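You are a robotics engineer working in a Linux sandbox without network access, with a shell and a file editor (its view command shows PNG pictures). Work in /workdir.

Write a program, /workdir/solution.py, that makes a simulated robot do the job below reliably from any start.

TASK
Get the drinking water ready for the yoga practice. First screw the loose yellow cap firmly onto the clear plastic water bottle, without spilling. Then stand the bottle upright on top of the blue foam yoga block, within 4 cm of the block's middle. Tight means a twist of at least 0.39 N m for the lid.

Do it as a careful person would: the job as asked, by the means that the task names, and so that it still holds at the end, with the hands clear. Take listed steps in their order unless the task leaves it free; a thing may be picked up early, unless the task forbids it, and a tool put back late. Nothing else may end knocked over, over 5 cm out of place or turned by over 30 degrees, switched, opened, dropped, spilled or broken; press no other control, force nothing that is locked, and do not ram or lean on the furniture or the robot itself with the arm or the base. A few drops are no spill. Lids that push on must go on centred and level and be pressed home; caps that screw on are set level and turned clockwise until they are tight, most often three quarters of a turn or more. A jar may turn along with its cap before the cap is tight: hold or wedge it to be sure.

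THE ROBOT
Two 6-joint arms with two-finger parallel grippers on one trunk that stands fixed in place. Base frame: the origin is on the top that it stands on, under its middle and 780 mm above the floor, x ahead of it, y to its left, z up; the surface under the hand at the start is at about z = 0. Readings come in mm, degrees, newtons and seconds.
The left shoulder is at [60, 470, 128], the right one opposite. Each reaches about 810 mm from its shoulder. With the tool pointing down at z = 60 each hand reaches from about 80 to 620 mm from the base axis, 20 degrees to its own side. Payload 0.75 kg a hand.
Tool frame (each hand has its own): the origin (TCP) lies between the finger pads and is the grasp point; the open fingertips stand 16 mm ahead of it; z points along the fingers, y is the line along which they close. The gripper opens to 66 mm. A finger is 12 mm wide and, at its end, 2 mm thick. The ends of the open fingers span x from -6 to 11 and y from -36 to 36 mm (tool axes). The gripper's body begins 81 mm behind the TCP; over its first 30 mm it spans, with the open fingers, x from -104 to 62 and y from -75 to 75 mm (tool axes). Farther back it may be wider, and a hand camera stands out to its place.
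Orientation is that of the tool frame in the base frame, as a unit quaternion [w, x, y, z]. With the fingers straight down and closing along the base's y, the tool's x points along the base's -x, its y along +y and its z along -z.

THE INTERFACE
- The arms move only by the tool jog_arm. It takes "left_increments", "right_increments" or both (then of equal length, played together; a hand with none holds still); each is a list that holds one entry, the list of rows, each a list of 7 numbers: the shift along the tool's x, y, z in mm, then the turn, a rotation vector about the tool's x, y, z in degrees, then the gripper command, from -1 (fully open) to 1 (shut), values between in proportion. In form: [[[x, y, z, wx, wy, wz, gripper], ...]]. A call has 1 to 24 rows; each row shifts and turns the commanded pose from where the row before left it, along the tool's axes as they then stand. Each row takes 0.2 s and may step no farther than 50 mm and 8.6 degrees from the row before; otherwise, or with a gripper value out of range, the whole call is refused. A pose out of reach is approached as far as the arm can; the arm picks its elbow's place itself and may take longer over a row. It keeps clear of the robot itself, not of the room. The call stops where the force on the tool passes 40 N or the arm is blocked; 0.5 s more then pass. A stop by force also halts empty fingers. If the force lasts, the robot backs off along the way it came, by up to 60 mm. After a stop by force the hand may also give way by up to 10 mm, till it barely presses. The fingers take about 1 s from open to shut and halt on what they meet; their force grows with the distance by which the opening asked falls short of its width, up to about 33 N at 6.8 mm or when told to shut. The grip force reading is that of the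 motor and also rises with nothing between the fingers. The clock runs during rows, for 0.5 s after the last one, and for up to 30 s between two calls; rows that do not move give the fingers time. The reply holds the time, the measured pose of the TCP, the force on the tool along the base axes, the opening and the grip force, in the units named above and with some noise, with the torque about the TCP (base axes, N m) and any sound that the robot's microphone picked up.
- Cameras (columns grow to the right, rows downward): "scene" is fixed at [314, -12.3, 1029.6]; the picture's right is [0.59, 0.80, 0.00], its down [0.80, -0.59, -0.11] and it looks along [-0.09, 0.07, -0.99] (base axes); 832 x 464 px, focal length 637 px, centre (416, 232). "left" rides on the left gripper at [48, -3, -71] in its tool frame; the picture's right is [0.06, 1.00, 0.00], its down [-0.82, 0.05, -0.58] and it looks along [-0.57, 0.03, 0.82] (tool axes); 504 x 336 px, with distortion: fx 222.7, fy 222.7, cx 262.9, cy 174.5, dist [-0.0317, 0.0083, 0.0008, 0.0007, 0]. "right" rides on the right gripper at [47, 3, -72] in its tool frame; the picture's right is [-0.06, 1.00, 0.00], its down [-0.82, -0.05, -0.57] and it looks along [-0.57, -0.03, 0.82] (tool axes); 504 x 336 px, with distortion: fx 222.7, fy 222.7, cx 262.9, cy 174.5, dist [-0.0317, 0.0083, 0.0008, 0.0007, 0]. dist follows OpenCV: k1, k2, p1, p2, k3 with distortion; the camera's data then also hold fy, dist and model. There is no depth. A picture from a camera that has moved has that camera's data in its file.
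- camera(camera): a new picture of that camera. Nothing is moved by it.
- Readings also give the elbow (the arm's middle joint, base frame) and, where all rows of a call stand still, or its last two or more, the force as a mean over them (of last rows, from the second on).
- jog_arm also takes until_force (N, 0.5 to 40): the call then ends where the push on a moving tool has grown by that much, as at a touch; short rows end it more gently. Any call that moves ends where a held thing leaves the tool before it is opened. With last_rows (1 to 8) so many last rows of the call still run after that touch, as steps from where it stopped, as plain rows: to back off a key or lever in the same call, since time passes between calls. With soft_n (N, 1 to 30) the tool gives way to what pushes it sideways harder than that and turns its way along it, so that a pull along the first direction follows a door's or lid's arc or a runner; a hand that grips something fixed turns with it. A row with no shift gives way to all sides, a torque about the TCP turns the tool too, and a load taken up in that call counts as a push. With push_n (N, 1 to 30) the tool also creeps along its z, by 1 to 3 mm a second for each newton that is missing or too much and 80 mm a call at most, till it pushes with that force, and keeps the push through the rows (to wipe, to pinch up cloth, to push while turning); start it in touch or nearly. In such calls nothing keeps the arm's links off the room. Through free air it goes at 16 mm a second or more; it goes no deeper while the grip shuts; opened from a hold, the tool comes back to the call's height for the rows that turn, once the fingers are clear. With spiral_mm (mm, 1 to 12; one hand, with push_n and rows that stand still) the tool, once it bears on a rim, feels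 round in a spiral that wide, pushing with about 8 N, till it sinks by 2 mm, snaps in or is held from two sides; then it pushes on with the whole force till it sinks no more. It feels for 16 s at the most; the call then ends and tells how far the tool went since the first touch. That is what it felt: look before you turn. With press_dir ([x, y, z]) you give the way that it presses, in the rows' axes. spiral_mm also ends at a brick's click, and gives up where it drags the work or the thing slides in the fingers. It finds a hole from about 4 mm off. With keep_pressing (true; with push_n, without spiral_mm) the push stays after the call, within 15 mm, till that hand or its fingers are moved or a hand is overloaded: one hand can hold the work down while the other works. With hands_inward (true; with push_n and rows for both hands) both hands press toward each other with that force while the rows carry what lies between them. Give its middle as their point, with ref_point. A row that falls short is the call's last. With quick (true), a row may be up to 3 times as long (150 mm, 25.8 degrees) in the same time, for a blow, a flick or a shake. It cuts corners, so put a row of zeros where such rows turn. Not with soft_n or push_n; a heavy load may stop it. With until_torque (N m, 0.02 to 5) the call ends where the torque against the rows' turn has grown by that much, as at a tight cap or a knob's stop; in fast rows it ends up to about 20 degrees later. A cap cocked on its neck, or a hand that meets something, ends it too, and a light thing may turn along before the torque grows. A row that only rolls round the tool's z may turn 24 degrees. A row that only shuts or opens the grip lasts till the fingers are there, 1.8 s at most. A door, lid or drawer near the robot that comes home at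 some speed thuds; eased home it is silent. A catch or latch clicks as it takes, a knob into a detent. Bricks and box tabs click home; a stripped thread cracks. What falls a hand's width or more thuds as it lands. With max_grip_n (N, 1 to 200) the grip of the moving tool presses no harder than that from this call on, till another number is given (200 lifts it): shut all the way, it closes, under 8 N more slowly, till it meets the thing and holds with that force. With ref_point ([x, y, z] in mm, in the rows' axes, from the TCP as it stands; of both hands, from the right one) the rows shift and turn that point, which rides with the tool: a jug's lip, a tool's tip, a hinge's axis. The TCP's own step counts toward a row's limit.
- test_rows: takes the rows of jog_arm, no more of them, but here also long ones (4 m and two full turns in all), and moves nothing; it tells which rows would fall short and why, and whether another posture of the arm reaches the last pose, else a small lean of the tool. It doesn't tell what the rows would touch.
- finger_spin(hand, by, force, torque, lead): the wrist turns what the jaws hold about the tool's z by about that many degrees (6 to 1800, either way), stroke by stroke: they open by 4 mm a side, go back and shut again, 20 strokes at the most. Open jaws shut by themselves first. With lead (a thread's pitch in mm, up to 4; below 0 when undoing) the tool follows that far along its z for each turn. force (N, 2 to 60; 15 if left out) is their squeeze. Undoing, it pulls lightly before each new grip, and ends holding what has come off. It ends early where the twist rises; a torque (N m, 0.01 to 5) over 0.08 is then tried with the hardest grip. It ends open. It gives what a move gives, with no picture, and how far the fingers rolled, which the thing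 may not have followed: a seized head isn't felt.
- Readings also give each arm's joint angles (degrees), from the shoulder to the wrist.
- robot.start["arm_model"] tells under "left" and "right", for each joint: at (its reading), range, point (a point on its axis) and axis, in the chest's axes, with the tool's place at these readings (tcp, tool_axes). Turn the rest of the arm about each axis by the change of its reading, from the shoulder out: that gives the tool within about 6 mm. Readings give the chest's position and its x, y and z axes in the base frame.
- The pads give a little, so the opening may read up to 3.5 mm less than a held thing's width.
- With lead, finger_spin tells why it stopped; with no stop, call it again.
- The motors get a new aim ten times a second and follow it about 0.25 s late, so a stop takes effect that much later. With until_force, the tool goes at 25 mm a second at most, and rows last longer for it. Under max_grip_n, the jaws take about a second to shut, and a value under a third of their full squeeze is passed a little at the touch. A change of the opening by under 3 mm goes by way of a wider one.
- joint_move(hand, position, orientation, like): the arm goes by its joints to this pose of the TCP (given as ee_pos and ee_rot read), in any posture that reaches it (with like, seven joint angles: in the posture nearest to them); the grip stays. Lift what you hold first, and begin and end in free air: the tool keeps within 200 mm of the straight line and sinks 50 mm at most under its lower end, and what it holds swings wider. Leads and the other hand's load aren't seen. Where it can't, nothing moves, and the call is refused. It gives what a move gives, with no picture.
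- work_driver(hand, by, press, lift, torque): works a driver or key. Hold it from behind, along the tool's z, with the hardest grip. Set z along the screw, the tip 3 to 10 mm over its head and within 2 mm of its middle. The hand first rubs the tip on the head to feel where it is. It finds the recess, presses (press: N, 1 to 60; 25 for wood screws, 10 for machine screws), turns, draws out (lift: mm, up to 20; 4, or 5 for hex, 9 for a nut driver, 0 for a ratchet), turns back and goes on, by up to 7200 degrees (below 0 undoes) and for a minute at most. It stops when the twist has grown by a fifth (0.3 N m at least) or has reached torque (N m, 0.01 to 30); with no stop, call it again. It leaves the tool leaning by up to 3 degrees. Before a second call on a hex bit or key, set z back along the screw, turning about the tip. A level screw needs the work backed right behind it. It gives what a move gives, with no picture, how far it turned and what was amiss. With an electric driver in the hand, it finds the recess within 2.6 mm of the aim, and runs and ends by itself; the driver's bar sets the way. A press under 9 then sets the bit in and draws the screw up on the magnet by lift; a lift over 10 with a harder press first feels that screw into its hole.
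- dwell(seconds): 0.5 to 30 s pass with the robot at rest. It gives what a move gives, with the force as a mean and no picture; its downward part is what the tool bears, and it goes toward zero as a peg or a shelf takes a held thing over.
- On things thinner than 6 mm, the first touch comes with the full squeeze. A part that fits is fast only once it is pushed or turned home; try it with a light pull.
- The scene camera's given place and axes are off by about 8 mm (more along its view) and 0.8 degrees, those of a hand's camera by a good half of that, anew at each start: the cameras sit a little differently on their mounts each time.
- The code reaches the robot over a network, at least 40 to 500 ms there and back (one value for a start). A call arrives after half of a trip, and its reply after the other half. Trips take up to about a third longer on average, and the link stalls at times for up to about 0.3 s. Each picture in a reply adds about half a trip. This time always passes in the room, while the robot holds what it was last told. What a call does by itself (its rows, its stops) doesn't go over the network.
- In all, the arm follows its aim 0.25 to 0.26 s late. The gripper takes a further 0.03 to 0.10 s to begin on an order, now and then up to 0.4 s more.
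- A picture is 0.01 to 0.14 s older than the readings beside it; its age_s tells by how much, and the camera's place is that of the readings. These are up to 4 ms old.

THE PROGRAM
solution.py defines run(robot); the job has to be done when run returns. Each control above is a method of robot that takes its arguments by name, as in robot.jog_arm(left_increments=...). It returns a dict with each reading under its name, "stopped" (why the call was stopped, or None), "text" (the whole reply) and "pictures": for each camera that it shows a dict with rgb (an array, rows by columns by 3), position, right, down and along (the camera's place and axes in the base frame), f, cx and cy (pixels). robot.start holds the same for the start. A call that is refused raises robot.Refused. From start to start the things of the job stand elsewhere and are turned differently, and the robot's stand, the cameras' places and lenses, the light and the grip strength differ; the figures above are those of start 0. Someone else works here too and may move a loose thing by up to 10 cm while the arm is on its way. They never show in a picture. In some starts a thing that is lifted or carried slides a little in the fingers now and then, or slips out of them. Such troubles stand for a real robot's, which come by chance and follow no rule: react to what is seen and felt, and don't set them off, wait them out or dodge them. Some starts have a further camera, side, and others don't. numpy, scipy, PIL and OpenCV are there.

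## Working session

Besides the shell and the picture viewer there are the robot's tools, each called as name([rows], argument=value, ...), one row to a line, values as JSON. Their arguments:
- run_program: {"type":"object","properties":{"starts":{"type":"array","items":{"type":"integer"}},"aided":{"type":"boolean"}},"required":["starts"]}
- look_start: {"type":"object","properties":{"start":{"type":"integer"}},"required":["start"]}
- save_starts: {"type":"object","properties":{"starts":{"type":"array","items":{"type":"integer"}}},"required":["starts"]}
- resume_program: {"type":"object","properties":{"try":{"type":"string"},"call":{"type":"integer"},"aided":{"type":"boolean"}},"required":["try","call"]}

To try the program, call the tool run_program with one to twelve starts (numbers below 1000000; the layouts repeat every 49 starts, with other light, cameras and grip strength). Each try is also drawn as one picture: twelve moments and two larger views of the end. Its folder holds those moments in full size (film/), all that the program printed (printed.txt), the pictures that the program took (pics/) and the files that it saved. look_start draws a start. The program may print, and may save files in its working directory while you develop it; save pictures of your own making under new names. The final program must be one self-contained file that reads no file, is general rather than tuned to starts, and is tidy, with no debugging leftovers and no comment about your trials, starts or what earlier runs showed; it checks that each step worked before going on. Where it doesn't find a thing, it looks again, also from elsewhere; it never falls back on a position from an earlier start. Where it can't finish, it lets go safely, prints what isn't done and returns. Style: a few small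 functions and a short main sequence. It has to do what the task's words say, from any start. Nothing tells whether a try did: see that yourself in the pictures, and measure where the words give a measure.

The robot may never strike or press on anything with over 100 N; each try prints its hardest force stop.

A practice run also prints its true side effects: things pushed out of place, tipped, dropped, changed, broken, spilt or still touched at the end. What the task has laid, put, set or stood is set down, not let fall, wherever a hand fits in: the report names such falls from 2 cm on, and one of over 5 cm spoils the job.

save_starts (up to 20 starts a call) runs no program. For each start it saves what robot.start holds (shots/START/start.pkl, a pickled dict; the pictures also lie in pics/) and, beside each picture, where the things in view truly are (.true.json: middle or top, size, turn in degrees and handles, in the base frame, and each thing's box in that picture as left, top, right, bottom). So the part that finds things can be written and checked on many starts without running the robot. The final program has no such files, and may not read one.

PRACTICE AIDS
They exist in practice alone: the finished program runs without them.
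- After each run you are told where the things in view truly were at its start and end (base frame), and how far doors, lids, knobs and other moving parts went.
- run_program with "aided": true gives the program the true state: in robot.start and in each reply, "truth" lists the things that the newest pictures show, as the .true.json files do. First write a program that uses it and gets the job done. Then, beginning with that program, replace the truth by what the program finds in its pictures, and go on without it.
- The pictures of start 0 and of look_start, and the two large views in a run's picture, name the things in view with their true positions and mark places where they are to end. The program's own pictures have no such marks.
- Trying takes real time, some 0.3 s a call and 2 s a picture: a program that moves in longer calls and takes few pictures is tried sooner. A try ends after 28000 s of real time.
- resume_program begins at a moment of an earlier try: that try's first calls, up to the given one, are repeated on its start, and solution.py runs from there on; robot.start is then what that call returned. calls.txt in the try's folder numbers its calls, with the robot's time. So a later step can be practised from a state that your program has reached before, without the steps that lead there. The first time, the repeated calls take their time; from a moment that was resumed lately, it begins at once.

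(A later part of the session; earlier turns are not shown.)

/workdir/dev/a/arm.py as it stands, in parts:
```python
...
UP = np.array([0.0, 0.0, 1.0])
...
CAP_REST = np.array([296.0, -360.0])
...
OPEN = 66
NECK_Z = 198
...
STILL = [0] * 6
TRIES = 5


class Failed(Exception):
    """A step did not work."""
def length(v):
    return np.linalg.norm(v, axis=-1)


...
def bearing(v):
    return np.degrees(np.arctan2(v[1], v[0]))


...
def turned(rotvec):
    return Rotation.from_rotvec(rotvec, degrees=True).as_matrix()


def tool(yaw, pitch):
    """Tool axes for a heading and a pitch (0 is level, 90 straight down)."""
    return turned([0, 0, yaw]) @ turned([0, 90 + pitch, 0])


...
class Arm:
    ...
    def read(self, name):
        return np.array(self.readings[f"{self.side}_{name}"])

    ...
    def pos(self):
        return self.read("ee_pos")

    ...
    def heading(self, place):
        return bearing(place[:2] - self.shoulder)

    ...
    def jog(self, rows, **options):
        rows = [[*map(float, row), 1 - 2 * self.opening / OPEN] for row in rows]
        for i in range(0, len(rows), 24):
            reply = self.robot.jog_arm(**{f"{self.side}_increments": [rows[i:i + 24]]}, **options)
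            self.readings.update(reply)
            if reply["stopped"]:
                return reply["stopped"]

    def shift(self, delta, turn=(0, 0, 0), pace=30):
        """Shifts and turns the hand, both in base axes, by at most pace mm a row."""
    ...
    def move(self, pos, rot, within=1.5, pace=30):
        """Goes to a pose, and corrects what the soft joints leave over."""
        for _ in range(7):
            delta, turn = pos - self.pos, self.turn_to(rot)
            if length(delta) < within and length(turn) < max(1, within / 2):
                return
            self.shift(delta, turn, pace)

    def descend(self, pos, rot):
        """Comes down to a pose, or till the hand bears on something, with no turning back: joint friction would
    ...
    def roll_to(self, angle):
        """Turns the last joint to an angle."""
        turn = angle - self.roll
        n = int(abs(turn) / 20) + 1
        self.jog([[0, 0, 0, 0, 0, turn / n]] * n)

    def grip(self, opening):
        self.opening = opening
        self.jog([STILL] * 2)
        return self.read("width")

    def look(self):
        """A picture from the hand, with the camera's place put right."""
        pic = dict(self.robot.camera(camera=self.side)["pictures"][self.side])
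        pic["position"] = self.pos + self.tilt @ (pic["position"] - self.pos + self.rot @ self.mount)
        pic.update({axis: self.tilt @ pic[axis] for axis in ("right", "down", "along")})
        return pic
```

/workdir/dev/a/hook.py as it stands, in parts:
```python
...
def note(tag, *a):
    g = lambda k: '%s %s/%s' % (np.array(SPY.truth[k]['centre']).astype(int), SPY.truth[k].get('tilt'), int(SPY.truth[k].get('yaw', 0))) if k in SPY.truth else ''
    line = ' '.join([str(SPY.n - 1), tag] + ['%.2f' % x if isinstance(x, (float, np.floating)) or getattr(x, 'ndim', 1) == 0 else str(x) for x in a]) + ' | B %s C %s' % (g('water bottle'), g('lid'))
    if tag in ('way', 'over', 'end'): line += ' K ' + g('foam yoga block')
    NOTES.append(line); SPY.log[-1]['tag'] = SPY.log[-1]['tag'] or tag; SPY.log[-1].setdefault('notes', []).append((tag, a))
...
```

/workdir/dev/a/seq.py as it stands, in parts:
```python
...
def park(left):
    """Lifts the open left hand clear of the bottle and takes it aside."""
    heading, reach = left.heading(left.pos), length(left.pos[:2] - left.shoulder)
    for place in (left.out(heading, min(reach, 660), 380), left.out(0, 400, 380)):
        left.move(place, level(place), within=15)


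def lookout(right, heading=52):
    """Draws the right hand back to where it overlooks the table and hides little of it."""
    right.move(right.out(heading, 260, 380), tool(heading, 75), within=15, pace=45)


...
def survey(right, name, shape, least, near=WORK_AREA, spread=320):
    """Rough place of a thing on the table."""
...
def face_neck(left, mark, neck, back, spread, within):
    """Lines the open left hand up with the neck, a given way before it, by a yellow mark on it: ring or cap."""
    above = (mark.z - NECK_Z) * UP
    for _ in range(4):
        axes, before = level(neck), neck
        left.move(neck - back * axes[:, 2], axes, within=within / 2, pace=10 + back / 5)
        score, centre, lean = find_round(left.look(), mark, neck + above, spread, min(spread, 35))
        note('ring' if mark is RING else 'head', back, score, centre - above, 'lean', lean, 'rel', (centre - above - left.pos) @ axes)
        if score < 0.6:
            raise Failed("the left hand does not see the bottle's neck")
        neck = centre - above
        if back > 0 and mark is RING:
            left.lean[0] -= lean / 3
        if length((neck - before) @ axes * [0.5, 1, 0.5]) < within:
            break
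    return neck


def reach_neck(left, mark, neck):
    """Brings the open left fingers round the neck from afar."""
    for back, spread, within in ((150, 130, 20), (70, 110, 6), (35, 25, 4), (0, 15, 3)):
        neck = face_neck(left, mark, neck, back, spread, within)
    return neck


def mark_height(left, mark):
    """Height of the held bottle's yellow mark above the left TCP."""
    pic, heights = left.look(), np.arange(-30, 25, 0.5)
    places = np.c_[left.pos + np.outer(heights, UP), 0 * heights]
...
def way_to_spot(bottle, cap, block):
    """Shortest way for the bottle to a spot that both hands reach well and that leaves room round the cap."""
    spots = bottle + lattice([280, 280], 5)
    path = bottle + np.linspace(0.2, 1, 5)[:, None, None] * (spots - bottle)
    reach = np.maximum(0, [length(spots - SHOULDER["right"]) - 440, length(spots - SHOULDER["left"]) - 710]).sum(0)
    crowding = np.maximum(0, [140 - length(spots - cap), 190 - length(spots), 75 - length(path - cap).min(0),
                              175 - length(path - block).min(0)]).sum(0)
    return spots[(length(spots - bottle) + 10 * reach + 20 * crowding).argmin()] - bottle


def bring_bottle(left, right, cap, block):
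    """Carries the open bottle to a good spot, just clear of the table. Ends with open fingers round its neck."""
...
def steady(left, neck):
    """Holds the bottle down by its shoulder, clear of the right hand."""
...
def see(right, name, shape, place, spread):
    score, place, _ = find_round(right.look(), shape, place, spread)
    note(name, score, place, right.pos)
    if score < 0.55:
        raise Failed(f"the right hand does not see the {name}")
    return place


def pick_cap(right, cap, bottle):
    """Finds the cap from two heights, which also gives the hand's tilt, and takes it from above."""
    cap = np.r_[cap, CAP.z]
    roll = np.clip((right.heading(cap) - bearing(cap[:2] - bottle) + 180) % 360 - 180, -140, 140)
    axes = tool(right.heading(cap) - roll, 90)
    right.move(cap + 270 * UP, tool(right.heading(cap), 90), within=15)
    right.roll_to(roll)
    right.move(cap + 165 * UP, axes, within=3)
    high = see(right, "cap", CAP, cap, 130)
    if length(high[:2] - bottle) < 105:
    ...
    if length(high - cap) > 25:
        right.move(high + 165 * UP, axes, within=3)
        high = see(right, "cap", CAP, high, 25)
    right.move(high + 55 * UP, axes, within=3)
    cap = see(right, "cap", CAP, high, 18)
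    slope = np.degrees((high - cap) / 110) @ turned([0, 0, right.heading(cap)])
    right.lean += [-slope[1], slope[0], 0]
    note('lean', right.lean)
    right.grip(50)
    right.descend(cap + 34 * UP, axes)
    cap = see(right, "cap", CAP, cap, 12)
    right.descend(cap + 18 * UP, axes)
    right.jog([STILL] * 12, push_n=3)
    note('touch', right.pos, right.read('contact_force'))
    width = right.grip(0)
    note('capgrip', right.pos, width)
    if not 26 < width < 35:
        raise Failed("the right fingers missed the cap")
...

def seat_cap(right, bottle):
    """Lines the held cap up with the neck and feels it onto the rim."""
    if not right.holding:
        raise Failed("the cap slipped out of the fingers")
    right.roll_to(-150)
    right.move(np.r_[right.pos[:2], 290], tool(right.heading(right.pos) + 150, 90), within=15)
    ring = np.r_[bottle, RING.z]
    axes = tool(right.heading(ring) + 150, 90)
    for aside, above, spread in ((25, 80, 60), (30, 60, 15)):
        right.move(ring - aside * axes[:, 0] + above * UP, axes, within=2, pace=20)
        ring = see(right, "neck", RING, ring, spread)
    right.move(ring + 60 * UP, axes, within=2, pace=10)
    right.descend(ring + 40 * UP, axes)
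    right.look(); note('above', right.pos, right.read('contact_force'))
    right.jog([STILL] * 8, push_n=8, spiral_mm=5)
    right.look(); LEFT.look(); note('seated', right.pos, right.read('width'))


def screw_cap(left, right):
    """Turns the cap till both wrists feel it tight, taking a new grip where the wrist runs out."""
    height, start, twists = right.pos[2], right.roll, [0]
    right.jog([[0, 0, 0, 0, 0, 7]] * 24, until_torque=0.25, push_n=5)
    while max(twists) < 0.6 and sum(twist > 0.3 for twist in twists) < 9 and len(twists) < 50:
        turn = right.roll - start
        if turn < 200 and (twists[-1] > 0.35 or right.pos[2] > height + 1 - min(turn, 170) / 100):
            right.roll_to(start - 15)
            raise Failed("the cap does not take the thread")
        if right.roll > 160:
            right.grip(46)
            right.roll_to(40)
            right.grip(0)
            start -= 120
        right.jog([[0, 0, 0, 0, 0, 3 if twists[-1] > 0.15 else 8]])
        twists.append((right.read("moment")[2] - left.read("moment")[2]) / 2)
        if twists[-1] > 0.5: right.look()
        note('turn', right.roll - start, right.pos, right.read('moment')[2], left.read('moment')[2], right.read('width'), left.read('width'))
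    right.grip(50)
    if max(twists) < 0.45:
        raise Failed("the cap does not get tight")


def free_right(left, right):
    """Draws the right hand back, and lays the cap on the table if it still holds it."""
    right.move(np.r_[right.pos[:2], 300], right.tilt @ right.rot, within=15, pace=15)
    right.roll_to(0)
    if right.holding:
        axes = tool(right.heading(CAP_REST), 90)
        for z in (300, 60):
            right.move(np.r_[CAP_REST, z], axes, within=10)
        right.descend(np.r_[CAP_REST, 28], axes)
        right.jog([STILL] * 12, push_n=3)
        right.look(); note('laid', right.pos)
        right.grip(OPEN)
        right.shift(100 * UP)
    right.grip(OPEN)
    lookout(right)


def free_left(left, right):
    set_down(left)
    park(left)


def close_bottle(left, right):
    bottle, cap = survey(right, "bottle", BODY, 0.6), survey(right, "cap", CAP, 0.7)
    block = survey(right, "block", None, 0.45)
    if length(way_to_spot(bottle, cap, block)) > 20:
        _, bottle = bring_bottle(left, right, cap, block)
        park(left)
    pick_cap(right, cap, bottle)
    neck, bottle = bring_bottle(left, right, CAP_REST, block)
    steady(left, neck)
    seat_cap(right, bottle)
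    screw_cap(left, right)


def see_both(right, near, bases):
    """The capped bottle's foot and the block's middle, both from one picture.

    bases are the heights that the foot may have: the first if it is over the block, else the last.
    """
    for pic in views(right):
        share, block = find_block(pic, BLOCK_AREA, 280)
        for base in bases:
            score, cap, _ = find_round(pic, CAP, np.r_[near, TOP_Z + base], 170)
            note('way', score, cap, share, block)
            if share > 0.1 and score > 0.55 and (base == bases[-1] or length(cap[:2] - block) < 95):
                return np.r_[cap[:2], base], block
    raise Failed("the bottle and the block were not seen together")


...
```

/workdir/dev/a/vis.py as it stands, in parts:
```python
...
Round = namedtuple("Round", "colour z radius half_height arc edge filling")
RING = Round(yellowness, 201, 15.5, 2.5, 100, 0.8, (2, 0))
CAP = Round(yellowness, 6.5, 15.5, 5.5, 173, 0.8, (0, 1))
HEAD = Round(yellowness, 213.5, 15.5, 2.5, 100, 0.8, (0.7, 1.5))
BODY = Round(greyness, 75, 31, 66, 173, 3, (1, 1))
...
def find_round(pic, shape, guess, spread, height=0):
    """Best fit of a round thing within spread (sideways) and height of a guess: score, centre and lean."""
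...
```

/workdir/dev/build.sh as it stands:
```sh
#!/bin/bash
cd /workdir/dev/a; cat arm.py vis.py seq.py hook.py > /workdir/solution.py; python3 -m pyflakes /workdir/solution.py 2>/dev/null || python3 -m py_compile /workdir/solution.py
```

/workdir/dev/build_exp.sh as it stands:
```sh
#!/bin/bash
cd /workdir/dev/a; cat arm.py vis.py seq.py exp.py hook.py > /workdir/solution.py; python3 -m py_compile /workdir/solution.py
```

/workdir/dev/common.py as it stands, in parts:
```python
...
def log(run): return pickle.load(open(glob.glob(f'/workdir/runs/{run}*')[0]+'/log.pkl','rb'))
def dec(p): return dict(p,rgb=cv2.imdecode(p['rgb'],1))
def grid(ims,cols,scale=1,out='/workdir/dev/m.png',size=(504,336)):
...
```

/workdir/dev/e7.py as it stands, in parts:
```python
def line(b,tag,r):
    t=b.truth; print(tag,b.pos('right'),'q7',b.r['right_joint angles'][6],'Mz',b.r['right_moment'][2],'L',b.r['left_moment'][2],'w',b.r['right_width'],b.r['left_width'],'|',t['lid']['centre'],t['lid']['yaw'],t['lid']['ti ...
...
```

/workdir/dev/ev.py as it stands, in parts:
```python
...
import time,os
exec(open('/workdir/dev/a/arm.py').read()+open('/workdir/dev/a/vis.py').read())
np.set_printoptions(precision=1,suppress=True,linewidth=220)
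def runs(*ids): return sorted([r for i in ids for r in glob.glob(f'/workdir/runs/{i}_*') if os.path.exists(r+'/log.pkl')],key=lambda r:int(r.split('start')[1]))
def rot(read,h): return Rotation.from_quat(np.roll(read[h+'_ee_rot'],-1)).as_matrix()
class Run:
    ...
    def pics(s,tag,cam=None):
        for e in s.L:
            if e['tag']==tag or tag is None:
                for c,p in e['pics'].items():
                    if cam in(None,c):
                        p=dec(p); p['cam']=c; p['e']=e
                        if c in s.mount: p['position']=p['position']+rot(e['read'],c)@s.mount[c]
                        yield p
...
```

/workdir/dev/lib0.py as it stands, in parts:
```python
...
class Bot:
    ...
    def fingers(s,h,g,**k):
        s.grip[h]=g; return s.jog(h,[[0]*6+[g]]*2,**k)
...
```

```bash
cd /workdir/dev && python3 - <<'E'
p='a/seq.py'; s=open(p).read()
def rep(a,b):
    global s
    assert s.count(a)==1,(s.count(a),a); s=s.replace(a,b)
a=s.index('    right.grip(50)\n    right.descend(cap + 34'); b=s.index('def seat_cap')
s=s[:a]+'''    for _ in range(4):
        right.grip(50)
        right.move(cap + 55 * UP, axes, within=5, pace=15)
        right.descend(cap + 34 * UP, axes)
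        cap = see(right, "cap", CAP, cap, 12)
        right.descend(cap + 18 * UP, axes)
        right.jog([STILL] * 12, push_n=3)
        note('touch', right.pos, right.read('contact_force'))
        width = right.grip(0)
        held = held_at(right)
        note('capgrip', right.pos, width, held)
        if 27 < width < 34 and -2.5 < held[0] < 4:
            right.move(np.r_[cap[:2], 40], axes, within=8, pace=10)
            right.move(np.r_[CAP_REST, 40], tool(right.heading(CAP_REST) - roll, 90), within=10, pace=15)
            right.look(); note('rest', right.pos, right.read('width'))
            return held
    raise Failed("the right fingers do not get the cap in their middle")


def held_at(right):
    """Where the right hand's camera sees the cap's middle, in tool axes."""
    return (find_round(right.look(), CAP, right.pos - 9.5 * UP, 12)[1] - right.pos) @ right.tilt @ right.rot


'''+s[b:]
rep("    pick_cap(right, cap, bottle)\n","    held = pick_cap(right, cap, bottle)\n")
rep("    seat_cap(right, bottle)\n","    seat_cap(right, bottle, held)\n")
rep("    if score < 0.55:\n        raise Failed(f\"the right hand","    if score < 0.4:\n        raise Failed(f\"the right hand")
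open(p,'w').write(s)
E
cat > a/exp.py <<'E'


TRIES = 3
VAR = [0, 5, 9]
COUNT = [0]
RIM = RING._replace(arc=60, filling=(1, 1))
def seat_once(right, bottle, held, slant):
    if not right.holding:
        raise Failed("the cap slipped out of the fingers")
    right.roll_to(-150)
    right.move(np.r_[right.pos[:2], 290], tool(right.heading(right.pos) + 150, 90), within=15)
    ring = np.r_[bottle, RING.z]
    flat = tool(right.heading(ring) + 150, 90)
    axes = flat @ turned([0, slant, 0])
    back = flat @ [held[0] + 7 + slant / 3.6, held[1], 0]
    right.move(ring - 25 * flat[:, 0] + 80 * UP, axes, within=4, pace=20)
    ring = see(right, "neck", RING, ring, 60)
    right.move(ring - back + 65 * UP, axes, within=2, pace=10)
    for above in (55, 42):
        ring = see(right, "neck", RIM, ring, 12)
        right.descend(ring - back + above * UP, axes)
    right.look(); note('above', right.pos, right.read('contact_force'))
    right.jog([STILL] * 10, push_n=3)
    rim = right.pos[2]
    for _ in range(12):
        ring = see(right, "rim", RIM, ring, 8)
        off = (ring - right.pos) @ flat - held
        note('slide', slant, off[:2], right.pos[2] - rim, right.read('contact_force') @ flat)
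        if right.pos[2] < rim - 4 or off[0] - slant / 3.6 < -5:
            break
        right.jog([[0.7, np.clip(off[1], -2, 2) / 4, 0, 0, 0, 0]] * 4, push_n=3)
    right.jog([[0, 0, 0, 0, -slant / 6, 0]] * 6, push_n=3, ref_point=[0, 0, 12])
    right.look(); note('seated', right.pos, right.read('width'), slant, right.pos[2] - rim, right.read('contact_force'))
def seat_cap(right, bottle, held):
    while True:
        COUNT[0] += 1
        seat_once(right, bottle, held, VAR[COUNT[0] % 3])
        if COUNT[0] >= 6: raise SystemError('done')
        right.jog([[0, 0, 0, 0, 0, -6]] * 3)
        right.move(right.pos + 40 * UP, right.tilt @ right.rot, within=10, pace=10)
        right.look(); note('lifted', right.pos, held_at(right))
E
./build_exp.sh
cat > t13.py <<'E'
from ev import *
import sys
for path in runs(*sys.argv[1].split(',')):
    r=Run(path); print(path[-11:], [np.round(a[2][:2],1).tolist() for e in r.L for t,a in e.get('notes',[]) if t=='capgrip']); line=''
    for e in r.L:
        R=rot(e['read'],'right'); g=lambda k:np.array(e['truth'][k]['centre'])
        for t,a in e.get('notes',[]):
            if t in('slide','seated'): d=((g('lid')-g('water bottle'))*[1,1,0]@R)[:2]
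            if t=='slide': line+=' (%.0f,%.0f,%.0f|%.0f,%.0f|%d)'%(*d,g('lid')[2]-213,-a[1][0],-a[1][1],e['truth']['water bottle']['tilt'])
            if t=='seated':
                print(' ',e['n'],'s%d'%a[2],line if len(sys.argv)>2 else line.count('('),'=>',d,g('lid')[2],'tilt',e['truth']['lid']['tilt'],e['truth']['water bottle']['tilt'],'dz %.1f'%a[3]); line=''
E
```

```text
(no output)
```

run_program(starts=[5,12,13], aided=true)

```text
start 5: the program ran to its end; ended at 307 s after 302 calls; force stops 0; side effects: none; picture: runs/023_start5/film.png
truly, at the start (base frame, mm): water bottle middle [398.0, 22.0, 107.0], turned -88.0 degrees; foam yoga block middle [345.0, 334.0, 38.0], turned 0.0 degrees; flaxseed eye pillow middle [276.0, -525.0, 12.0]; cork yoga block middle [470.0, -550.0, 38.0], turned -2.0 degrees; lid middle [280.0, -150.0, 7.0], turned -90.0 degrees
truly, at the end (base frame, mm): water bottle middle [131.0, -139.0, 107.0], turned -122.0 degrees; foam yoga block middle [345.0, 334.0, 38.0], turned 0.0 degrees; lid middle [131.0, -139.0, 213.0], turned 89.0 degrees; hand towel middle [541.0, 570.0, 3.0]
close_bottle: stopped in row 4 (right hand): the held thing left the tool; the commanded pose is now the measured one
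close_bottle: the cap was not found
close_bottle: the right hand does not see the cap
Not done: the cap is not on tight, and the bottle is not on the block.

start 12: the program ran to its end; ended at 457 s after 406 calls; force stops 0; side effects: none; picture: runs/023_start12/film.png
truly, at the start (base frame, mm): water bottle middle [297.0, -26.0, 107.0], turned -179.0 degrees; foam yoga block middle [270.0, 184.0, 38.0], turned -36.0 degrees; lid middle [230.0, -200.0, 7.0], turned -90.0 degrees
truly, at the end (base frame, mm): water bottle middle [188.0, -67.0, 107.0], turned 171.0 degrees; foam yoga block middle [270.0, 184.0, 38.0], turned -36.0 degrees; hand towel middle [491.0, 520.0, 3.0]
close_bottle: the right fingers do not get the cap in their middle
close_bottle: the cap slipped out of the fingers
close_bottle: the cap was not found
Not done: the cap is not on tight, and the bottle is not on the block.

start 13: the program ran to its end; ended at 501 s after 366 calls; force stops 0; side effects: none; picture: runs/023_start13/film.png
truly, at the start (base frame, mm): water bottle middle [411.0, -73.0, 107.0], turned 121.0 degrees; foam yoga block middle [159.0, 230.0, 38.0], turned 5.0 degrees; lid middle [230.0, -200.0, 7.0], turned -90.0 degrees
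truly, at the end (base frame, mm): water bottle middle [362.0, -157.0, 107.0], turned 117.0 degrees; foam yoga block middle [159.0, 230.0, 38.0], turned 5.0 degrees; lid middle [362.0, -157.0, 213.0], turned -159.0 degrees; hand towel middle [491.0, 520.0, 3.0]
close_bottle: the cap slipped out of the fingers
close_bottle: the right hand does not see the cap
close_bottle: the cap was not found
Not done: the cap is not on tight, and the bottle is not on the block.
```

```bash
cd /workdir/dev && export OMP_NUM_THREADS=1 && python3 t13.py 023 v
```

```text
/023_start5 [[-0.9, -0.1]]
  200 s5  (-14,-1,5|-7,0|0) (-12,-1,5|-6,-1|0) (-10,-1,5|-5,-1|0) (-8,-1,5|-3,-0|0) (-6,-0,5|-1,-0|0) (-4,-0,5|-0,0|0) (1,1,1|6,0|0) => [0.7 0.8] 213.0 tilt 1 0 dz -6.7
  235 s9  (-17,-2,5|-8,-0|1) (-16,-2,5|-7,-0|0) (-15,-0,5|-6,-0|1) (-13,1,5|-5,0|1) (-11,1,5|-3,0|1) (-8,1,5|0,0|1) (-5,0,5|4,-0|1) => [-0.7  0.7] 213.0 tilt 0 0 dz -6.8
023_start12 [[-4.4, -3.6], [-4.6, -3.4], [-6.1, -3.9], [-5.6, -3.4], [0.7, -1.4]]
  231 s5  (-6,-0,6|-6,-2|0) (-6,0,5|-6,-1|0) (-3,1,6|-4,-0|0) (0,1,4|-0,1|0) (0,0,2|0,-1|0) (1,1,2|0,-1|1) => [2.2 0.6] 213.0 tilt 1 1 dz -5.1
  260 s9  (-10,1,12|-7,-1|0) (-6,1,8|-4,1|0) (-3,0,4|-1,-0|0) => [-0.7  0.7] 213.0 tilt 0 0 dz -12.0
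  298 s0  (-12,0,8|-7,-0|0) (-11,-0,6|-6,-0|0) (-11,-0,6|-6,-0|0) (-7,0,6|-2,0|0) (-6,1,6|-2,0|0) (-3,2,6|2,1|0) (-1,2,6|2,1|0) (1,-0,0|5,-0|0) => [1.5 1.3] 213.0 tilt 1 1 dz -7.6
  337 s5  (-15,0,7|-6,-0|0) (-13,0,6|-5,-1|0) (-13,0,6|-5,-1|0) (-9,1,6|-1,1|0) (-8,1,6|0,1|0) (-7,2,6|1,1|0) (-4,0,6|4,-0|1) (-1,0,5|5,-1|1) => [0.7 0.7] 213.0 tilt 1 1 dz -7.4
  370 s9  (-20,1,9|-7,-0|0) (-17,1,7|-4,1|0) (-14,1,6|-1,1|0) (-12,1,6|-1,-0|0) (-12,2,6|1,0|1) (-117,5,-163|4,6|1) => [-275.2  233.5] 16.0 tilt 90 1 dz -2.4
023_start13 [[-1.6, -2.2]]
  180 s5  (-7,1,6|2,-1|0) (-7,2,6|2,-1|0) (-6,2,6|2,-1|0) (-4,2,6|2,-1|0) (-1,2,6|1,-0|1) (-1,2,6|-2,1|0) (2,1,1|-1,-1|1) => [1.6 1.5] 213.0 tilt 1 1 dz -6.2
  213 s9  (-11,1,5|-9,-0|0) (-9,0,5|-8,-0|0) (-8,2,5|-7,0|0) (-4,1,5|3,1|1) => [-2.5  1.4] 219.0 tilt 4 0 dz 0.0
  259 s0  (-13,1,7|-8,-1|0) (-13,2,6|-8,-1|0) (-13,1,6|-8,-1|0) (-11,1,6|-6,-0|0) (-11,1,6|-6,0|0) (-7,1,6|-3,0|1) (-6,2,6|-2,1|1) (-3,1,6|-0,1|1) (-2,2,6|1,1|1) (1,1,6|2,0|2) (3,-0,1|5,-1|2) => [ 3.2 -0.1] 214.0 tilt 2 2 dz -6.6
  303 s5  (-16,3,6|-7,1|0) (-16,3,6|-7,1|0) (-14,1,6|-5,-0|1) (-14,1,6|-6,-0|1) (-13,1,6|-6,1|2) (-11,1,6|-5,0|2) (-9,-0,6|-5,0|2) (-7,1,6|-2,0|2) (-5,-0,6|-0,-0|3) (-2,0,6|2,-0|2) (3,-0,1|3,-0|2) (3,-1,1|11,-1|2) => [4.1 0.1] 214.0 tilt 3 2 dz -6.9
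```

```bash
cd /workdir/dev && export OMP_NUM_THREADS=1 && cat > t14.py <<'E'
from ev import *
import sys
for path in runs(*sys.argv[1].split(',')):
    r=Run(path); o=path[-11:]+' '
    for p in r.pics(None,'right'):
        e=p['e']; R=rot(e['read'],'right'); pos=np.array(e['read']['right_ee_pos']); w=e['read']['right_width']
        if not 15<w<35: continue
        F=np.diag([1,-1,-1.])
        q=dict(p,position=F@((p['position']-pos)@R)+[300,0,0],**{k:F@(p[k]@R) for k in('right','down','along')})
        s,c,_=find_round(q,CAP,np.array([300,0,-9.5]),14); c=(F@(c-[300,0,0]))[:2]
        o+='%d%s:%.1f/%.1f '%(e['read']['t'],e['tag'][:2],c[0],w)
    print(o)
E
python3 t14.py 023; python3 - <<'E'
from common import *
ims=[]
for run,tags in (('023_start12',('capgrip','lifted')),('023_start5',('capgrip','rest','above'))):
  L=log(run)
  for e in L:
    if e['tag'] in tags:
        for c,p in e['pics'].items(): ims.append((dec(p)['rgb'][90:250,143:383],f"{run[-2:]} {e['n']} {e['tag']}"))
grid(ims[:12],4,0.7)
E
```

```text
/023_start5 134ca:-1.0/30.2 140re:-2.2/29.8 182ne:-5.9/28.9 186ne:-5.6/28.9 188ne:-5.5/28.9 190ab:-5.4/28.9 193ri:-5.6/28.9 195ri:-5.1/28.9 196ri:-5.3/28.9 198ri:-5.2/28.9 200ri:-5.6/28.9 202ri:-5.0/28.9 204ri:-6.2/28.9 206se:-6.9/29.1 210:-9.9/26.7 210li:-9.9/26.7 215ne:-9.9/26.7 217ne:-9.5/26.7 220ne:-9.8/26.7 222ab:-9.4/26.7 225ri:-9.7/26.7 227ri:-9.5/26.5 229ri:-9.1/26.5 231ri:-9.3/26.5 233ri:-8.9/26.5 234ri:-9.3/26.5 236ri:-9.7/26.3 238se:-11.0/25.9 
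023_start12 100ca:-4.7/30.3 118ca:-4.4/29.6 137ca:-6.0/29.9 157ca:-5.4/29.7 178la:-1.2/29.7 210ca:0.9/30.5 213re:1.6/30.4 218su:-0.1/30.4 253ne:0.6/30.4 258ne:0.0/30.4 261ne:0.4/30.4 262ab:0.4/30.4 265ri:0.4/30.4 267ri:0.4/30.4 269ri:0.4/30.4 271ri:0.2/30.4 273ri:0.6/30.4 275ri:0.6/30.4 277se:0.1/30.4 283:-3.4/29.8 283li:-3.9/29.8 289ne:-3.2/29.8 291ne:-3.3/29.8 294ne:-3.2/29.8 296ab:-2.9/29.8 299ri:-3.2/29.8 301ri:-2.8/29.8 303ri:-2.4/29.8 305se:-3.5/29.8 310:-4.9/29.7 310li:-5.1/29.7 315ne:-6.2/29.7 317ne:-5.7/29.7 320ne:-5.6/29.7 323ab:-5.6/29.7 326ri:-5.7/29.7 328ri:-5.6/29.7 330ri:-6.0/29.7 332ri:-5.6/29.7 334ri:-5.7/29.7 336ri:-5.9/29.7 338ri:-5.7/29.7 340ri:-6.4/29.6 342se:-6.0/29.6 346:-10.4/28.2 346li:-10.5/28.2 351ne:-10.5/28.2 356ne:-10.9/28.2 359ne:-9.3/28.2 361ab:-10.7/28.2 364ri:-10.9/28.2 366ri:-10.4/28.2 368ri:-10.7/28.2 370ri:-10.6/28.2 372ri:-11.1/28.2 374ri:-11.0/28.2 375ri:-9.6/28.2 377ri:-9.9/28.2 380se:-11.1/28.2 386:-15.1/24.8 386li:-15.1/24.8 390ne:-15.0/24.2 392ne:-13.7/24.2 395ne:-15.4/24.2 397ab:-15.6/24.2 400ri:-15.2/24.1 402ri:-15.4/24.1 404ri:-14.5/24.1 406ri:-15.0/24.1 408ri:-14.7/24.4 
023_start13 159ca:-1.7/30.1 166re:-1.1/30.1 223ne:-0.0/30.1 226ne:-0.3/30.1 230ne:-0.5/30.1 232ab:0.2/30.1 236ri:-0.5/30.1 238ri:-0.3/30.1 241ri:-0.3/30.1 243ri:-0.1/30.1 246ri:-0.4/30.1 248ri:-0.3/30.1 251ri:-0.1/30.1 254se:-0.4/30.1 261:-6.7/28.6 261li:-6.8/28.6 267ne:-4.9/28.6 276ne:-4.6/28.6 278ne:-4.4/28.6 282ab:-4.3/28.6 285ri:-4.3/28.6 288ri:-4.5/28.6 290ri:-3.9/28.6 293ri:-4.0/28.6 296se:-3.7/28.5 302:-5.8/28.1 302li:-5.9/28.1 308ne:-7.3/28.1 316ne:-6.6/28.1 319ne:-6.1/28.1 322ab:-6.2/28.1 326ri:-6.3/28.1 328ri:-6.4/28.1 331ri:-6.3/28.1 333ri:-6.1/28.1 336ri:-5.6/28.1 339ri:-6.1/28.1 341ri:-5.9/28.1 343ri:-6.0/28.1 346ri:-5.7/28.1 349ri:-5.4/28.0 351ri:-5.2/28.4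 354se:-5.3/27.9 359:-10.9/24.7 359li:-10.9/24.7 366ne:-10.9/24.3 370ne:-11.0/24.3 373ne:-10.8/24.3 375ab:-10.7/24.3 379ri:-10.7/24.3 381ri:-10.8/24.3 384ri:-10.8/24.3 386ri:-10.7/24.4 389ri:-10.4/24.4 391ri:-10.9/24.4 394ri:-10.3/24.4 397ri:-10.4/24.4 399ri:-10.5/24.4 402ri:-10.9/24.4 404ri:-1.9/24.4 407ri:-13.3/23.9 410se:-14.2/23.7 
```

View /workdir/dev/m.png

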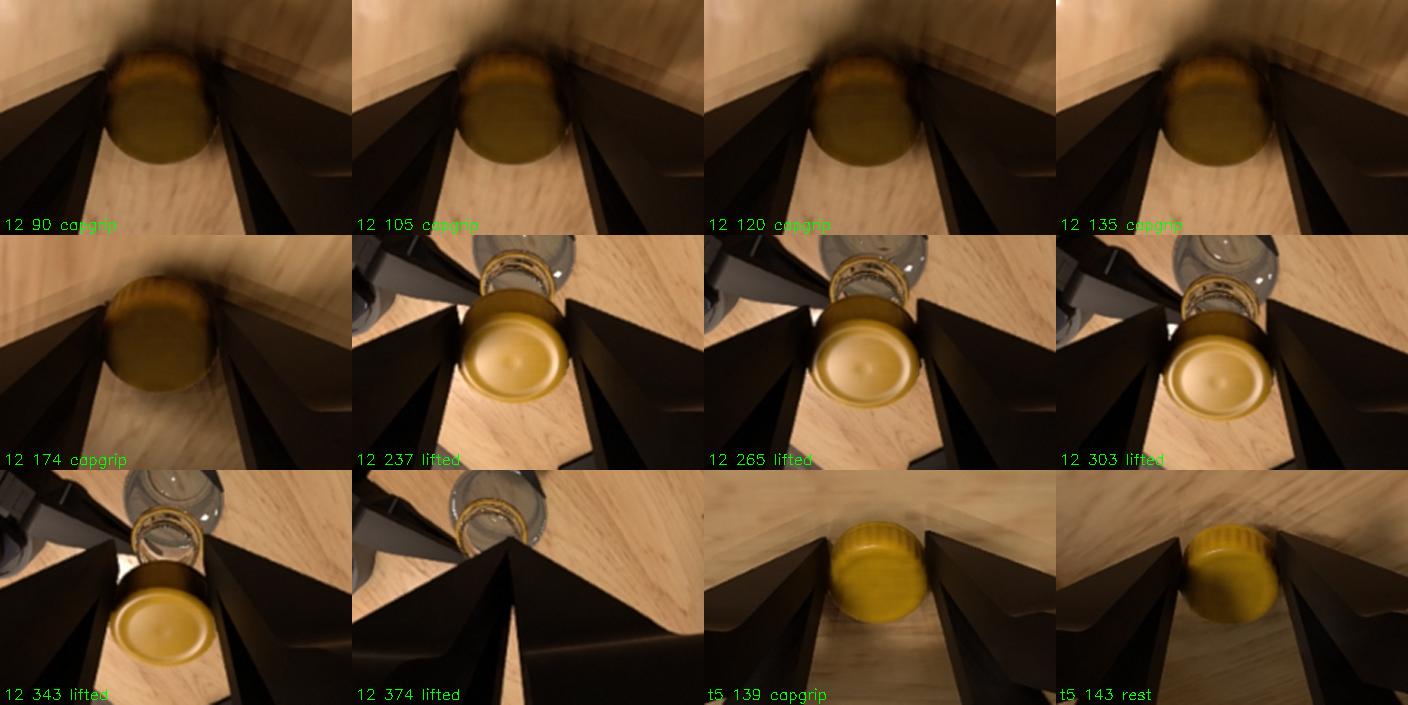

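```bash
cd /workdir/dev && python3 - <<'E'
from common import *
for run,a,b in (('023_start5',138,200),('022_start5',104,150),('022_start13',110,160),('022_start12',102,146)):
    L=log(run); o=run+' '; last=None
    for e in L[a:b]:
        w=e['read']['right_width']
        if last is None or abs(w-last)>0.15 or 'right_increments' in e['kw']: o+='%d:%.0fs z%.0f w%.1f f%.0f; '%(e['n'],e['read']['t'],e['read']['right_ee_pos'][2],w,e['read']['right_finger_force']); last=w
    print(o)
E
```

```text
023_start5 138:134s z18 w30.2 f33; 140:136s z25 w30.2 f34; 141:137s z39 w30.7 f0; 142:141s z43 w29.8 f33; 171:176s z44 w28.9 f33; 172:178s z290 w28.9 f33; 173:182s z282 w28.9 f33; 175:184s z267 w28.9 f33; 176:185s z267 w28.9 f33; 177:186s z266 w28.9 f33; 178:187s z265 w28.9 f33; 180:188s z253 w28.9 f33; 182:189s z245 w28.9 f33; 183:190s z244 w28.9 f34; 185:193s z232 w28.9 f33; 187:195s z232 w28.9 f33; 189:197s z232 w28.9 f33; 191:199s z232 w28.9 f33; 193:200s z232 w28.9 f33; 195:202s z232 w28.9 f33; 197:204s z228 w28.9 f33; 199:206s z226 w29.1 f33; 
022_start5 104:104s z17 w50.1 f0; 105:105s z18 w30.6 f33; 106:107s z24 w30.1 f33; 107:108s z40 w30.1 f33; 108:111s z44 w30.1 f33; 138:149s z45 w29.7 f33; 139:152s z290 w29.9 f33; 140:155s z280 w29.9 f33; 141:156s z281 w29.9 f33; 143:157s z265 w29.9 f33; 144:158s z260 w29.9 f33; 146:160s z258 w29.9 f33; 147:161s z261 w29.9 f32; 148:162s z258 w29.9 f33; 149:163s z251 w29.9 f33; 
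022_start13 110:156s z16 w50.1 f0; 111:158s z16 w29.1 f29; 112:160s z28 w29.7 f29; 113:161s z38 w29.7 f29; 114:164s z42 w28.4 f29; 159:229s z44 w28.3 f29; 
022_start12 102:121s z14 w50.3 f1; 103:123s z14 w29.8 f34; 104:124s z25 w29.7 f33; 105:125s z40 w29.7 f33; 106:128s z41 w29.7 f33; 109:134s z382 w29.7 f33; 129:163s z384 w29.7 f33; 130:164s z293 w29.7 f33; 131:167s z274 w29.7 f33; 132:168s z279 w29.7 f33; 133:169s z279 w29.7 f33; 134:170s z279 w29.7 f33; 135:171s z278 w29.7 f34; 136:172s z278 w29.7 f33; 137:173s z278 w29.7 f32; 139:174s z265 w29.7 f32; 140:175s z261 w29.7 f33; 142:177s z270 w29.7 f33; 143:178s z262 w29.7 f33; 144:179s z254 w29.7 f33; 145:180s z244 w29.7 f33; 
```

```bash
cd /workdir/dev && python3 - <<'E'
p='a/seq.py'; s=open(p).read()
def rep(a,b):
    global s
    assert s.count(a)==1,(s.count(a),a); s=s.replace(a,b)
a=s.index('def pick_cap'); b=s.index('def screw_cap')
s=s[:a]+'''def down(right, place, roll):
    """Axes for the right hand pointing down at a place, with its last joint at roll."""
    return tool(right.heading(place) - roll, 90)


def touch_down(right):
    """Presses lightly downward till the hand sinks no more."""
    for _ in range(5):
        height = right.pos[2]
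        right.jog([STILL] * 8, push_n=3)
        if right.pos[2] > height - 0.7:
            return


def grip_cap(right):
    width = right.grip(0)
    note('capgrip', right.pos, width)
    if not 27 < width < 34:
        raise Failed("the right fingers missed the cap")


def pick_cap(right, bottle, cap):
    """Finds the cap from two heights, which also gives the hand's tilt, and grips it from above."""
    cap = np.r_[cap, CAP.z]
    roll = np.clip((right.heading(cap) - bearing(cap[:2] - bottle) + 180) % 360 - 180, -140, 140)
    axes = down(right, cap, roll)
    right.move(cap + 270 * UP, down(right, cap, 0), within=15)
    right.roll_to(roll)
    right.move(cap + 165 * UP, axes, within=3)
    high = see(right, "cap", CAP, cap, 130)
    if length(high[:2] - bottle) < 105:
        raise Failed("the cap lies too near the bottle")
    if length(high - cap) > 25:
        right.move(high + 165 * UP, axes, within=3)
        high = see(right, "cap", CAP, high, 25)
    right.move(high + 55 * UP, axes, within=3)
    cap = see(right, "cap", CAP, high, 18)
    slope = np.degrees((high - cap) / 110) @ turned([0, 0, right.heading(cap)])
    right.lean += [-slope[1], slope[0], 0]
    note('lean', right.lean)
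    right.grip(50)
    right.descend(cap + 34 * UP, axes)
    cap = see(right, "cap", CAP, cap, 12)
    right.descend(cap + 18 * UP, axes)
    touch_down(right)
    note('touch', right.pos, right.read('contact_force'))
    grip_cap(right)


def centre_cap(right):
    """Grips the cap again at a right angle, which leaves it in the middle of the fingers."""
    right.grip(48)
    right.roll_to(right.roll - 90 * np.sign(right.roll + 50))
    grip_cap(right)
    right.look(); note('centred', right.pos)


def lay_cap_aside(right):
    """Lays the held cap on the table, out of the left hand's way."""
    height, axes = max(right.pos[2], 40), down(right, CAP_REST, right.roll)
    right.move(np.r_[right.pos[:2], height], right.tilt @ right.rot, within=8, pace=10)
    for z in (height, 40):
        right.move(np.r_[CAP_REST, z], axes, within=10, pace=15)
    right.descend(np.r_[CAP_REST, 25], axes)
    touch_down(right)
    right.look(); note('laid', right.pos)
    right.grip(OPEN)
    right.shift(280 * UP)


def hover_cap(right, bottle):
    """Brings the held cap, slanted, just over the neck and a little short of its middle. Gives the ring's place."""
    right.move(np.r_[right.pos[:2], 40], right.tilt @ right.rot, within=8, pace=10)
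    right.roll_to(-150)
    right.move(np.r_[right.pos[:2], 290], down(right, right.pos, -150), within=15)
    flat = down(right, bottle, -150)
    axes, ring = flat @ turned([0, SLANT, 0]), np.r_[bottle, RING.z]
    right.move(ring - 25 * flat[:, 0] + 80 * UP, axes, within=4, pace=20)
    ring = see(right, "neck", RING, ring, 60)
    right.move(ring - 9 * flat[:, 0] + 65 * UP, axes, within=2, pace=10)
    for above in (55, 42):
        ring = see(right, "neck", RING_EDGE, ring, 12)
        right.descend(ring - 9 * flat[:, 0] + above * UP, axes)
    if right.read("width") < 27:
        raise Failed("the cap slid in the fingers")
    return ring


def seat_cap(right, ring):
    """Slides the cap along the rim, steered by the camera, till its low edge hooks the neck; then levels it."""
    touch_down(right)
    rim, ring = right.pos[2], np.r_[ring[:2], right.pos[2] - 28]
    for _ in range(12):
        ring = see(right, "neck", RING_EDGE, ring, 8)
        ahead, aside = ((ring - right.pos) @ right.tilt @ right.rot @ turned([0, -SLANT, 0]))[:2]
        note('slide', SLANT, np.r_[ahead, aside], right.pos[2] - rim, right.read('contact_force'))
        if right.pos[2] < rim - 3.5 or ahead < -7:
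            break
        right.jog([[0.7 if abs(aside) < 2 else 0, np.clip(aside / 4, -0.5, 0.5), 0, 0, 0, 0]] * 4, push_n=3)
    right.jog([[-0.5, 0, 0, 0, -SLANT / 6, 0]] * 6 + [STILL] * 4, push_n=3, ref_point=[0, 0, 12])
    right.look(); note('seated', right.pos, right.read('width'), SLANT, right.pos[2] - rim, right.read('contact_force'))
    if right.pos[2] > rim - 4.2:
        raise Failed("the cap does not go onto the neck")


'''+s[b:]
a=s.index('def free_right'); b=s.index('def free_left')
s=s[:a]+'''def free_right(left, right):
    """Draws the right hand back; a cap that it still holds goes on the table, unless it is fast on the bottle."""
    if right.holding and right.pos[2] > NECK_Z and right.jog([[0, 0, -4, 0, 0, 0]] * 12):
        right.grip(OPEN)
    if right.holding:
        lay_cap_aside(right)
    right.grip(OPEN)
    right.move(np.r_[right.pos[:2], 300], right.tilt @ right.rot, within=15, pace=15)
    right.roll_to(0)
    lookout(right)


'''+s[b:]
a=s.index('def close_bottle'); b=s.index('def see_both')
s=s[:a]+'''def close_bottle(left, right):
    bottle, cap = survey(right, "bottle", BODY, 0.55), survey(right, "cap", CAP, 0.7)
    block = survey(right, "block", None, 0.45)
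    if length(cap - CAP_REST) > 40:
        if length(way_to_spot(bottle, cap, block)) > 20:
            _, bottle = bring_bottle(left, right, cap, block)
            park(left)
        pick_cap(right, bottle, cap)
        free_right(left, right)
    neck, bottle = bring_bottle(left, right, CAP_REST, block)
    steady(left, neck)
    pick_cap(right, bottle, CAP_REST)
    centre_cap(right)
    seat_cap(right, hover_cap(right, bottle))
    screw_cap(left, right)


'''+s[b:]
rep("[140 - length(spots - cap), 190 - length(spots), 75","[140 - length(spots - cap), 190 - length(spots - CAP_REST), 190 - length(spots),\n                              75")
open(p,'w').write(s)
p='a/vis.py'; s=open(p).read()
rep("CAP = Round(","RING_EDGE = RING._replace(arc=60, filling=(1, 1))\nCAP = Round(")
open(p,'w').write(s)
p='a/arm.py'; s=open(p).read()
rep("TRIES = 5\n","SLANT = 5\nTRIES = 5\n")
open(p,'w').write(s)
E
./build.sh; sed -i "s/np.round(a\[2\]\[:2\],1).tolist()/(round(a[0][0]),round(a[0][1]),float(a[1]))/" t13.py
```

```text
(no output)
```

run_program(starts=[5,10,11,12,13,14], aided=true)

```text
start 5: the program ran to its end; ended at 397 s after 392 calls; force stops 1, the hardest at 40 N; side effects: none; picture: runs/024_start5/film.png
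truly, at the start (base frame, mm): water bottle middle [398.0, 22.0, 107.0], turned -88.0 degrees; foam yoga block middle [345.0, 334.0, 38.0], turned 0.0 degrees; flaxseed eye pillow middle [276.0, -525.0, 12.0]; cork yoga block middle [470.0, -550.0, 38.0], turned -2.0 degrees; lid middle [280.0, -150.0, 7.0], turned -90.0 degrees
truly, at the end (base frame, mm): water bottle middle [356.0, 336.0, 183.0], turned -90.0 degrees; foam yoga block middle [345.0, 334.0, 38.0], turned 0.0 degrees; lid middle [356.0, 336.0, 286.0], turned -160.0 degrees; hand towel middle [541.0, 570.0, 3.0]

start 10: the program ran to its end; ended at 369 s after 293 calls; force stops 0; side effects: none; picture: runs/024_start10/film.png
truly, at the start (base frame, mm): water bottle middle [433.0, 32.0, 107.0], turned 13.0 degrees; foam yoga block middle [224.0, 148.0, 38.0], turned 149.0 degrees; lid middle [280.0, -150.0, 7.0], turned -90.0 degrees
truly, at the end (base frame, mm): water bottle middle [221.0, 143.0, 183.0], turned -14.0 degrees; foam yoga block middle [224.0, 148.0, 38.0], turned 149.0 degrees; hand towel middle [541.0, 570.0, 3.0]; lid middle [221.0, 143.0, 286.0], turned 178.0 degrees

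start 11: the program ran to its end; ended at 352 s after 320 calls; force stops 1, the hardest at 40 N; side effects: none; picture: runs/024_start11/film.png
truly, at the start (base frame, mm): water bottle middle [374.0, -52.0, 107.0], turned -5.0 degrees; foam yoga block middle [191.0, 95.0, 38.0], turned 165.0 degrees; lid middle [280.0, -200.0, 7.0], turned -90.0 degrees; hand towel middle [541.0, 520.0, 3.0]
truly, at the end (base frame, mm): water bottle middle [194.0, 95.0, 183.0], turned -14.0 degrees; foam yoga block middle [191.0, 95.0, 38.0], turned 165.0 degrees; hand towel middle [541.0, 520.0, 3.0]; lid middle [194.0, 95.0, 286.0], turned -141.0 degrees

start 12: the program ran to its end; ended at 346 s after 297 calls; force stops 0; side effects: none; picture: runs/024_start12/film.png
truly, at the start (base frame, mm): water bottle middle [297.0, -26.0, 107.0], turned -179.0 degrees; foam yoga block middle [270.0, 184.0, 38.0], turned -36.0 degrees; lid middle [230.0, -200.0, 7.0], turned -90.0 degrees
truly, at the end (base frame, mm): water bottle middle [272.0, 180.0, 183.0], turned 177.0 degrees; foam yoga block middle [270.0, 184.0, 38.0], turned -36.0 degrees; lid middle [272.0, 180.0, 286.0], turned 164.0 degrees; hand towel middle [491.0, 520.0, 3.0]

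start 13: the program ran to its end; ended at 853 s after 602 calls; force stops 1, the hardest at 40 N; side effects: none; picture: runs/024_start13/film.png
truly, at the start (base frame, mm): water bottle middle [411.0, -73.0, 107.0], turned 121.0 degrees; foam yoga block middle [159.0, 230.0, 38.0], turned 5.0 degrees; lid middle [230.0, -200.0, 7.0], turned -90.0 degrees
truly, at the end (base frame, mm): water bottle middle [166.0, 212.0, 183.0], turned 63.0 degrees; foam yoga block middle [159.0, 230.0, 38.0], turned 5.0 degrees; hand towel middle [491.0, 520.0, 3.0]; lid middle [166.0, 212.0, 286.0], turned -22.0 degrees
close_bottle: stopped in row 1 (left hand): the held thing left the tool; the commanded pose is now the measured one
close_bottle: the cap does not go onto the neck

start 14: the program ran to its end; ended at 605 s after 480 calls; force stops 0; side effects: none; picture: runs/024_start14/film.png
truly, at the start (base frame, mm): water bottle middle [233.0, -32.0, 107.0], turned -93.0 degrees; foam yoga block middle [280.0, 215.0, 38.0], turned -61.0 degrees; lid middle [230.0, -200.0, 7.0], turned -90.0 degrees
truly, at the end (base frame, mm): water bottle middle [279.0, 209.0, 183.0], turned -98.0 degrees; foam yoga block middle [280.0, 215.0, 38.0], turned -61.0 degrees; lid middle [279.0, 209.0, 286.0], turned -16.0 degrees; hand towel middle [491.0, 520.0, 3.0]
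close_bottle: the cap does not go onto the neck
stand_on_block: the bottle does not stand in the block's middle
```

```bash
cd /workdir/dev && export OMP_NUM_THREADS=1 && python3 t13.py 024 v; python3 summ.py 024
```

```text
/024_start5 [(280, -145, 30.6), (298, -360, 30.4), (298, -358, 30.6)]
  225 s5  (-6,-1,6|-7,-1|0) (-6,-1,6|-7,-1|0) (-3,-1,5|-5,-1|0) (-0,1,2|-3,-0|0) (1,1,1|-1,-0|0) => [0. 0.] 213.0 tilt 0 0 dz -6.1
024_start10 [(276, -149, 30.1), (295, -363, 30.1), (295, -364, 30.5)]
  179 s5  (-6,-3,6|1,1|0) (-5,-2,6|1,1|0) (-2,-2,5|1,1|0) (1,-1,2|0,1|0) => [ 0.7 -0.7] 213.0 tilt 1 0 dz -6.1
024_start11 [(278, -200, 30.2), (298, -359, 30.1), (293, -356, 28.9)]
  203 s5  (-13,-1,6|-8,-1|0) (-13,-1,6|-8,-0|0) (-10,1,6|-6,-1|0) (-9,1,6|-5,0|0) (-6,1,5|-2,0|1) (-5,1,5|-0,0|1) (-2,1,5|3,-0|1) (0,0,1|5,-0|0) => [1.5 1.3] 213.0 tilt 1 1 dz -5.7
024_start12 [(228, -204, 30.1), (294, -360, 29.8), (297, -358, 30.5)]
  165 s5  (-4,-1,6|-5,0|0) (-1,-1,5|-3,0|0) (0,0,2|-2,1|0) => [0. 0.] 214.0 tilt 4 0 dz -5.3
024_start13 [(236, -204, 29.8), (286, -371, 30.6), (287, -370, 30.0), (300, -361, 30.1), (303, -362, 30.5)]
  306 s5  (0,0,0|-7,1|0) (0,0,0|-7,1|0) (0,-1,0|-7,1|0) (1,0,0|-6,1|1) (2,-0,0|-6,1|1) (3,-0,1|-7,1|2) (4,-1,1|-6,1|2) (7,-1,1|-6,1|3) (7,-1,1|-5,0|4) (9,-3,1|-5,1|5) (10,-2,1|-5,1|6) (11,-2,1|-5,1|6) => [13.2 -2.6] 214.0 tilt 7 7 dz 0.0
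  431 s5  (-3,-2,6|-8,-1|0) (-2,-1,6|-8,0|0) (1,-1,4|-5,0|0) (1,-1,2|-5,1|1) => [1.  0.3] 213.0 tilt 0 0 dz -5.8
024_start14 [(228, -194, 30.4), (298, -361, 29.7), (299, -362, 29.4), (293, -356, 30.2), (293, -354, 30.1)]
  181 s5  (-11,1,6|-7,-2|0) (-10,1,6|-7,-1|0) (-8,1,5|-5,-1|1) (-7,2,6|-3,-1|0) (-3,2,5|7,-2|1) => [-3.4  2.3] 219.0 tilt 4 0 dz -0.4
  289 s5  (-6,-1,6|-7,-2|0) (-5,-0,6|-7,-2|0) (-4,0,6|-6,-2|0) (-1,2,6|2,-1|1) (0,1,6|-2,-0|1) (1,2,2|-1,-1|1) => [0.8 2.1] 213.0 tilt 1 1 dz -5.7
024_start5 off 11 z 183 cap 103 maxtilt 4 twist 0.63@269 free 0.04 n8 | ring 0.88 head 0.80 cap 0.83 neck 0.92 ht 0.64 views 13,11 seat 207 end [-10.   1.] 393 
024_start10 off 6 z 183 cap 103 maxtilt 2 twist 0.61@260 free 0.07 n5 | ring 0.90 head 0.86 cap 0.68 neck 0.84 ht 0.71 views 8,4 seat 204 end [3. 4.] 294 
024_start11 off 3 z 183 cap 103 maxtilt 5 twist 0.62@254 free 0.10 n7 | ring 0.81 head 0.98 cap 0.84 neck 0.98 ht 0.67 views 8,4 seat 204 end [-2.  2.] 321 
024_start12 off 4 z 183 cap 103 maxtilt 2 twist 0.58@297 free 0.01 n9 | ring 0.88 head 0.85 cap 0.55 neck 0.90 ht 0.70 views 10,4 seat 203 end [-2.  9.] 298 
024_start13 off 19 z 183 cap 103 maxtilt 7 twist 0.64@272 free 0.07 n9 | ring 0.89 head 0.97 cap 0.65 neck 0.91 ht 0.69 views 19,5 seat 206 end [ 0. 18.] 603 [(81, 'stopped in row 1 (left hand): the held t'), (306, 'the cap does not go onto the neck')]
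024_start14 off 6 z 183 cap 103 maxtilt 4 twist 0.65@263 free 0.07 n6 | ring 0.82 head 0.82 cap 0.66 neck 0.94 ht 0.64 views 14,8 seat 207 end [-1.  2.] 481 [(181, 'the cap does not go onto the neck'), (428, "the bottle does not stand in the block's")]
```

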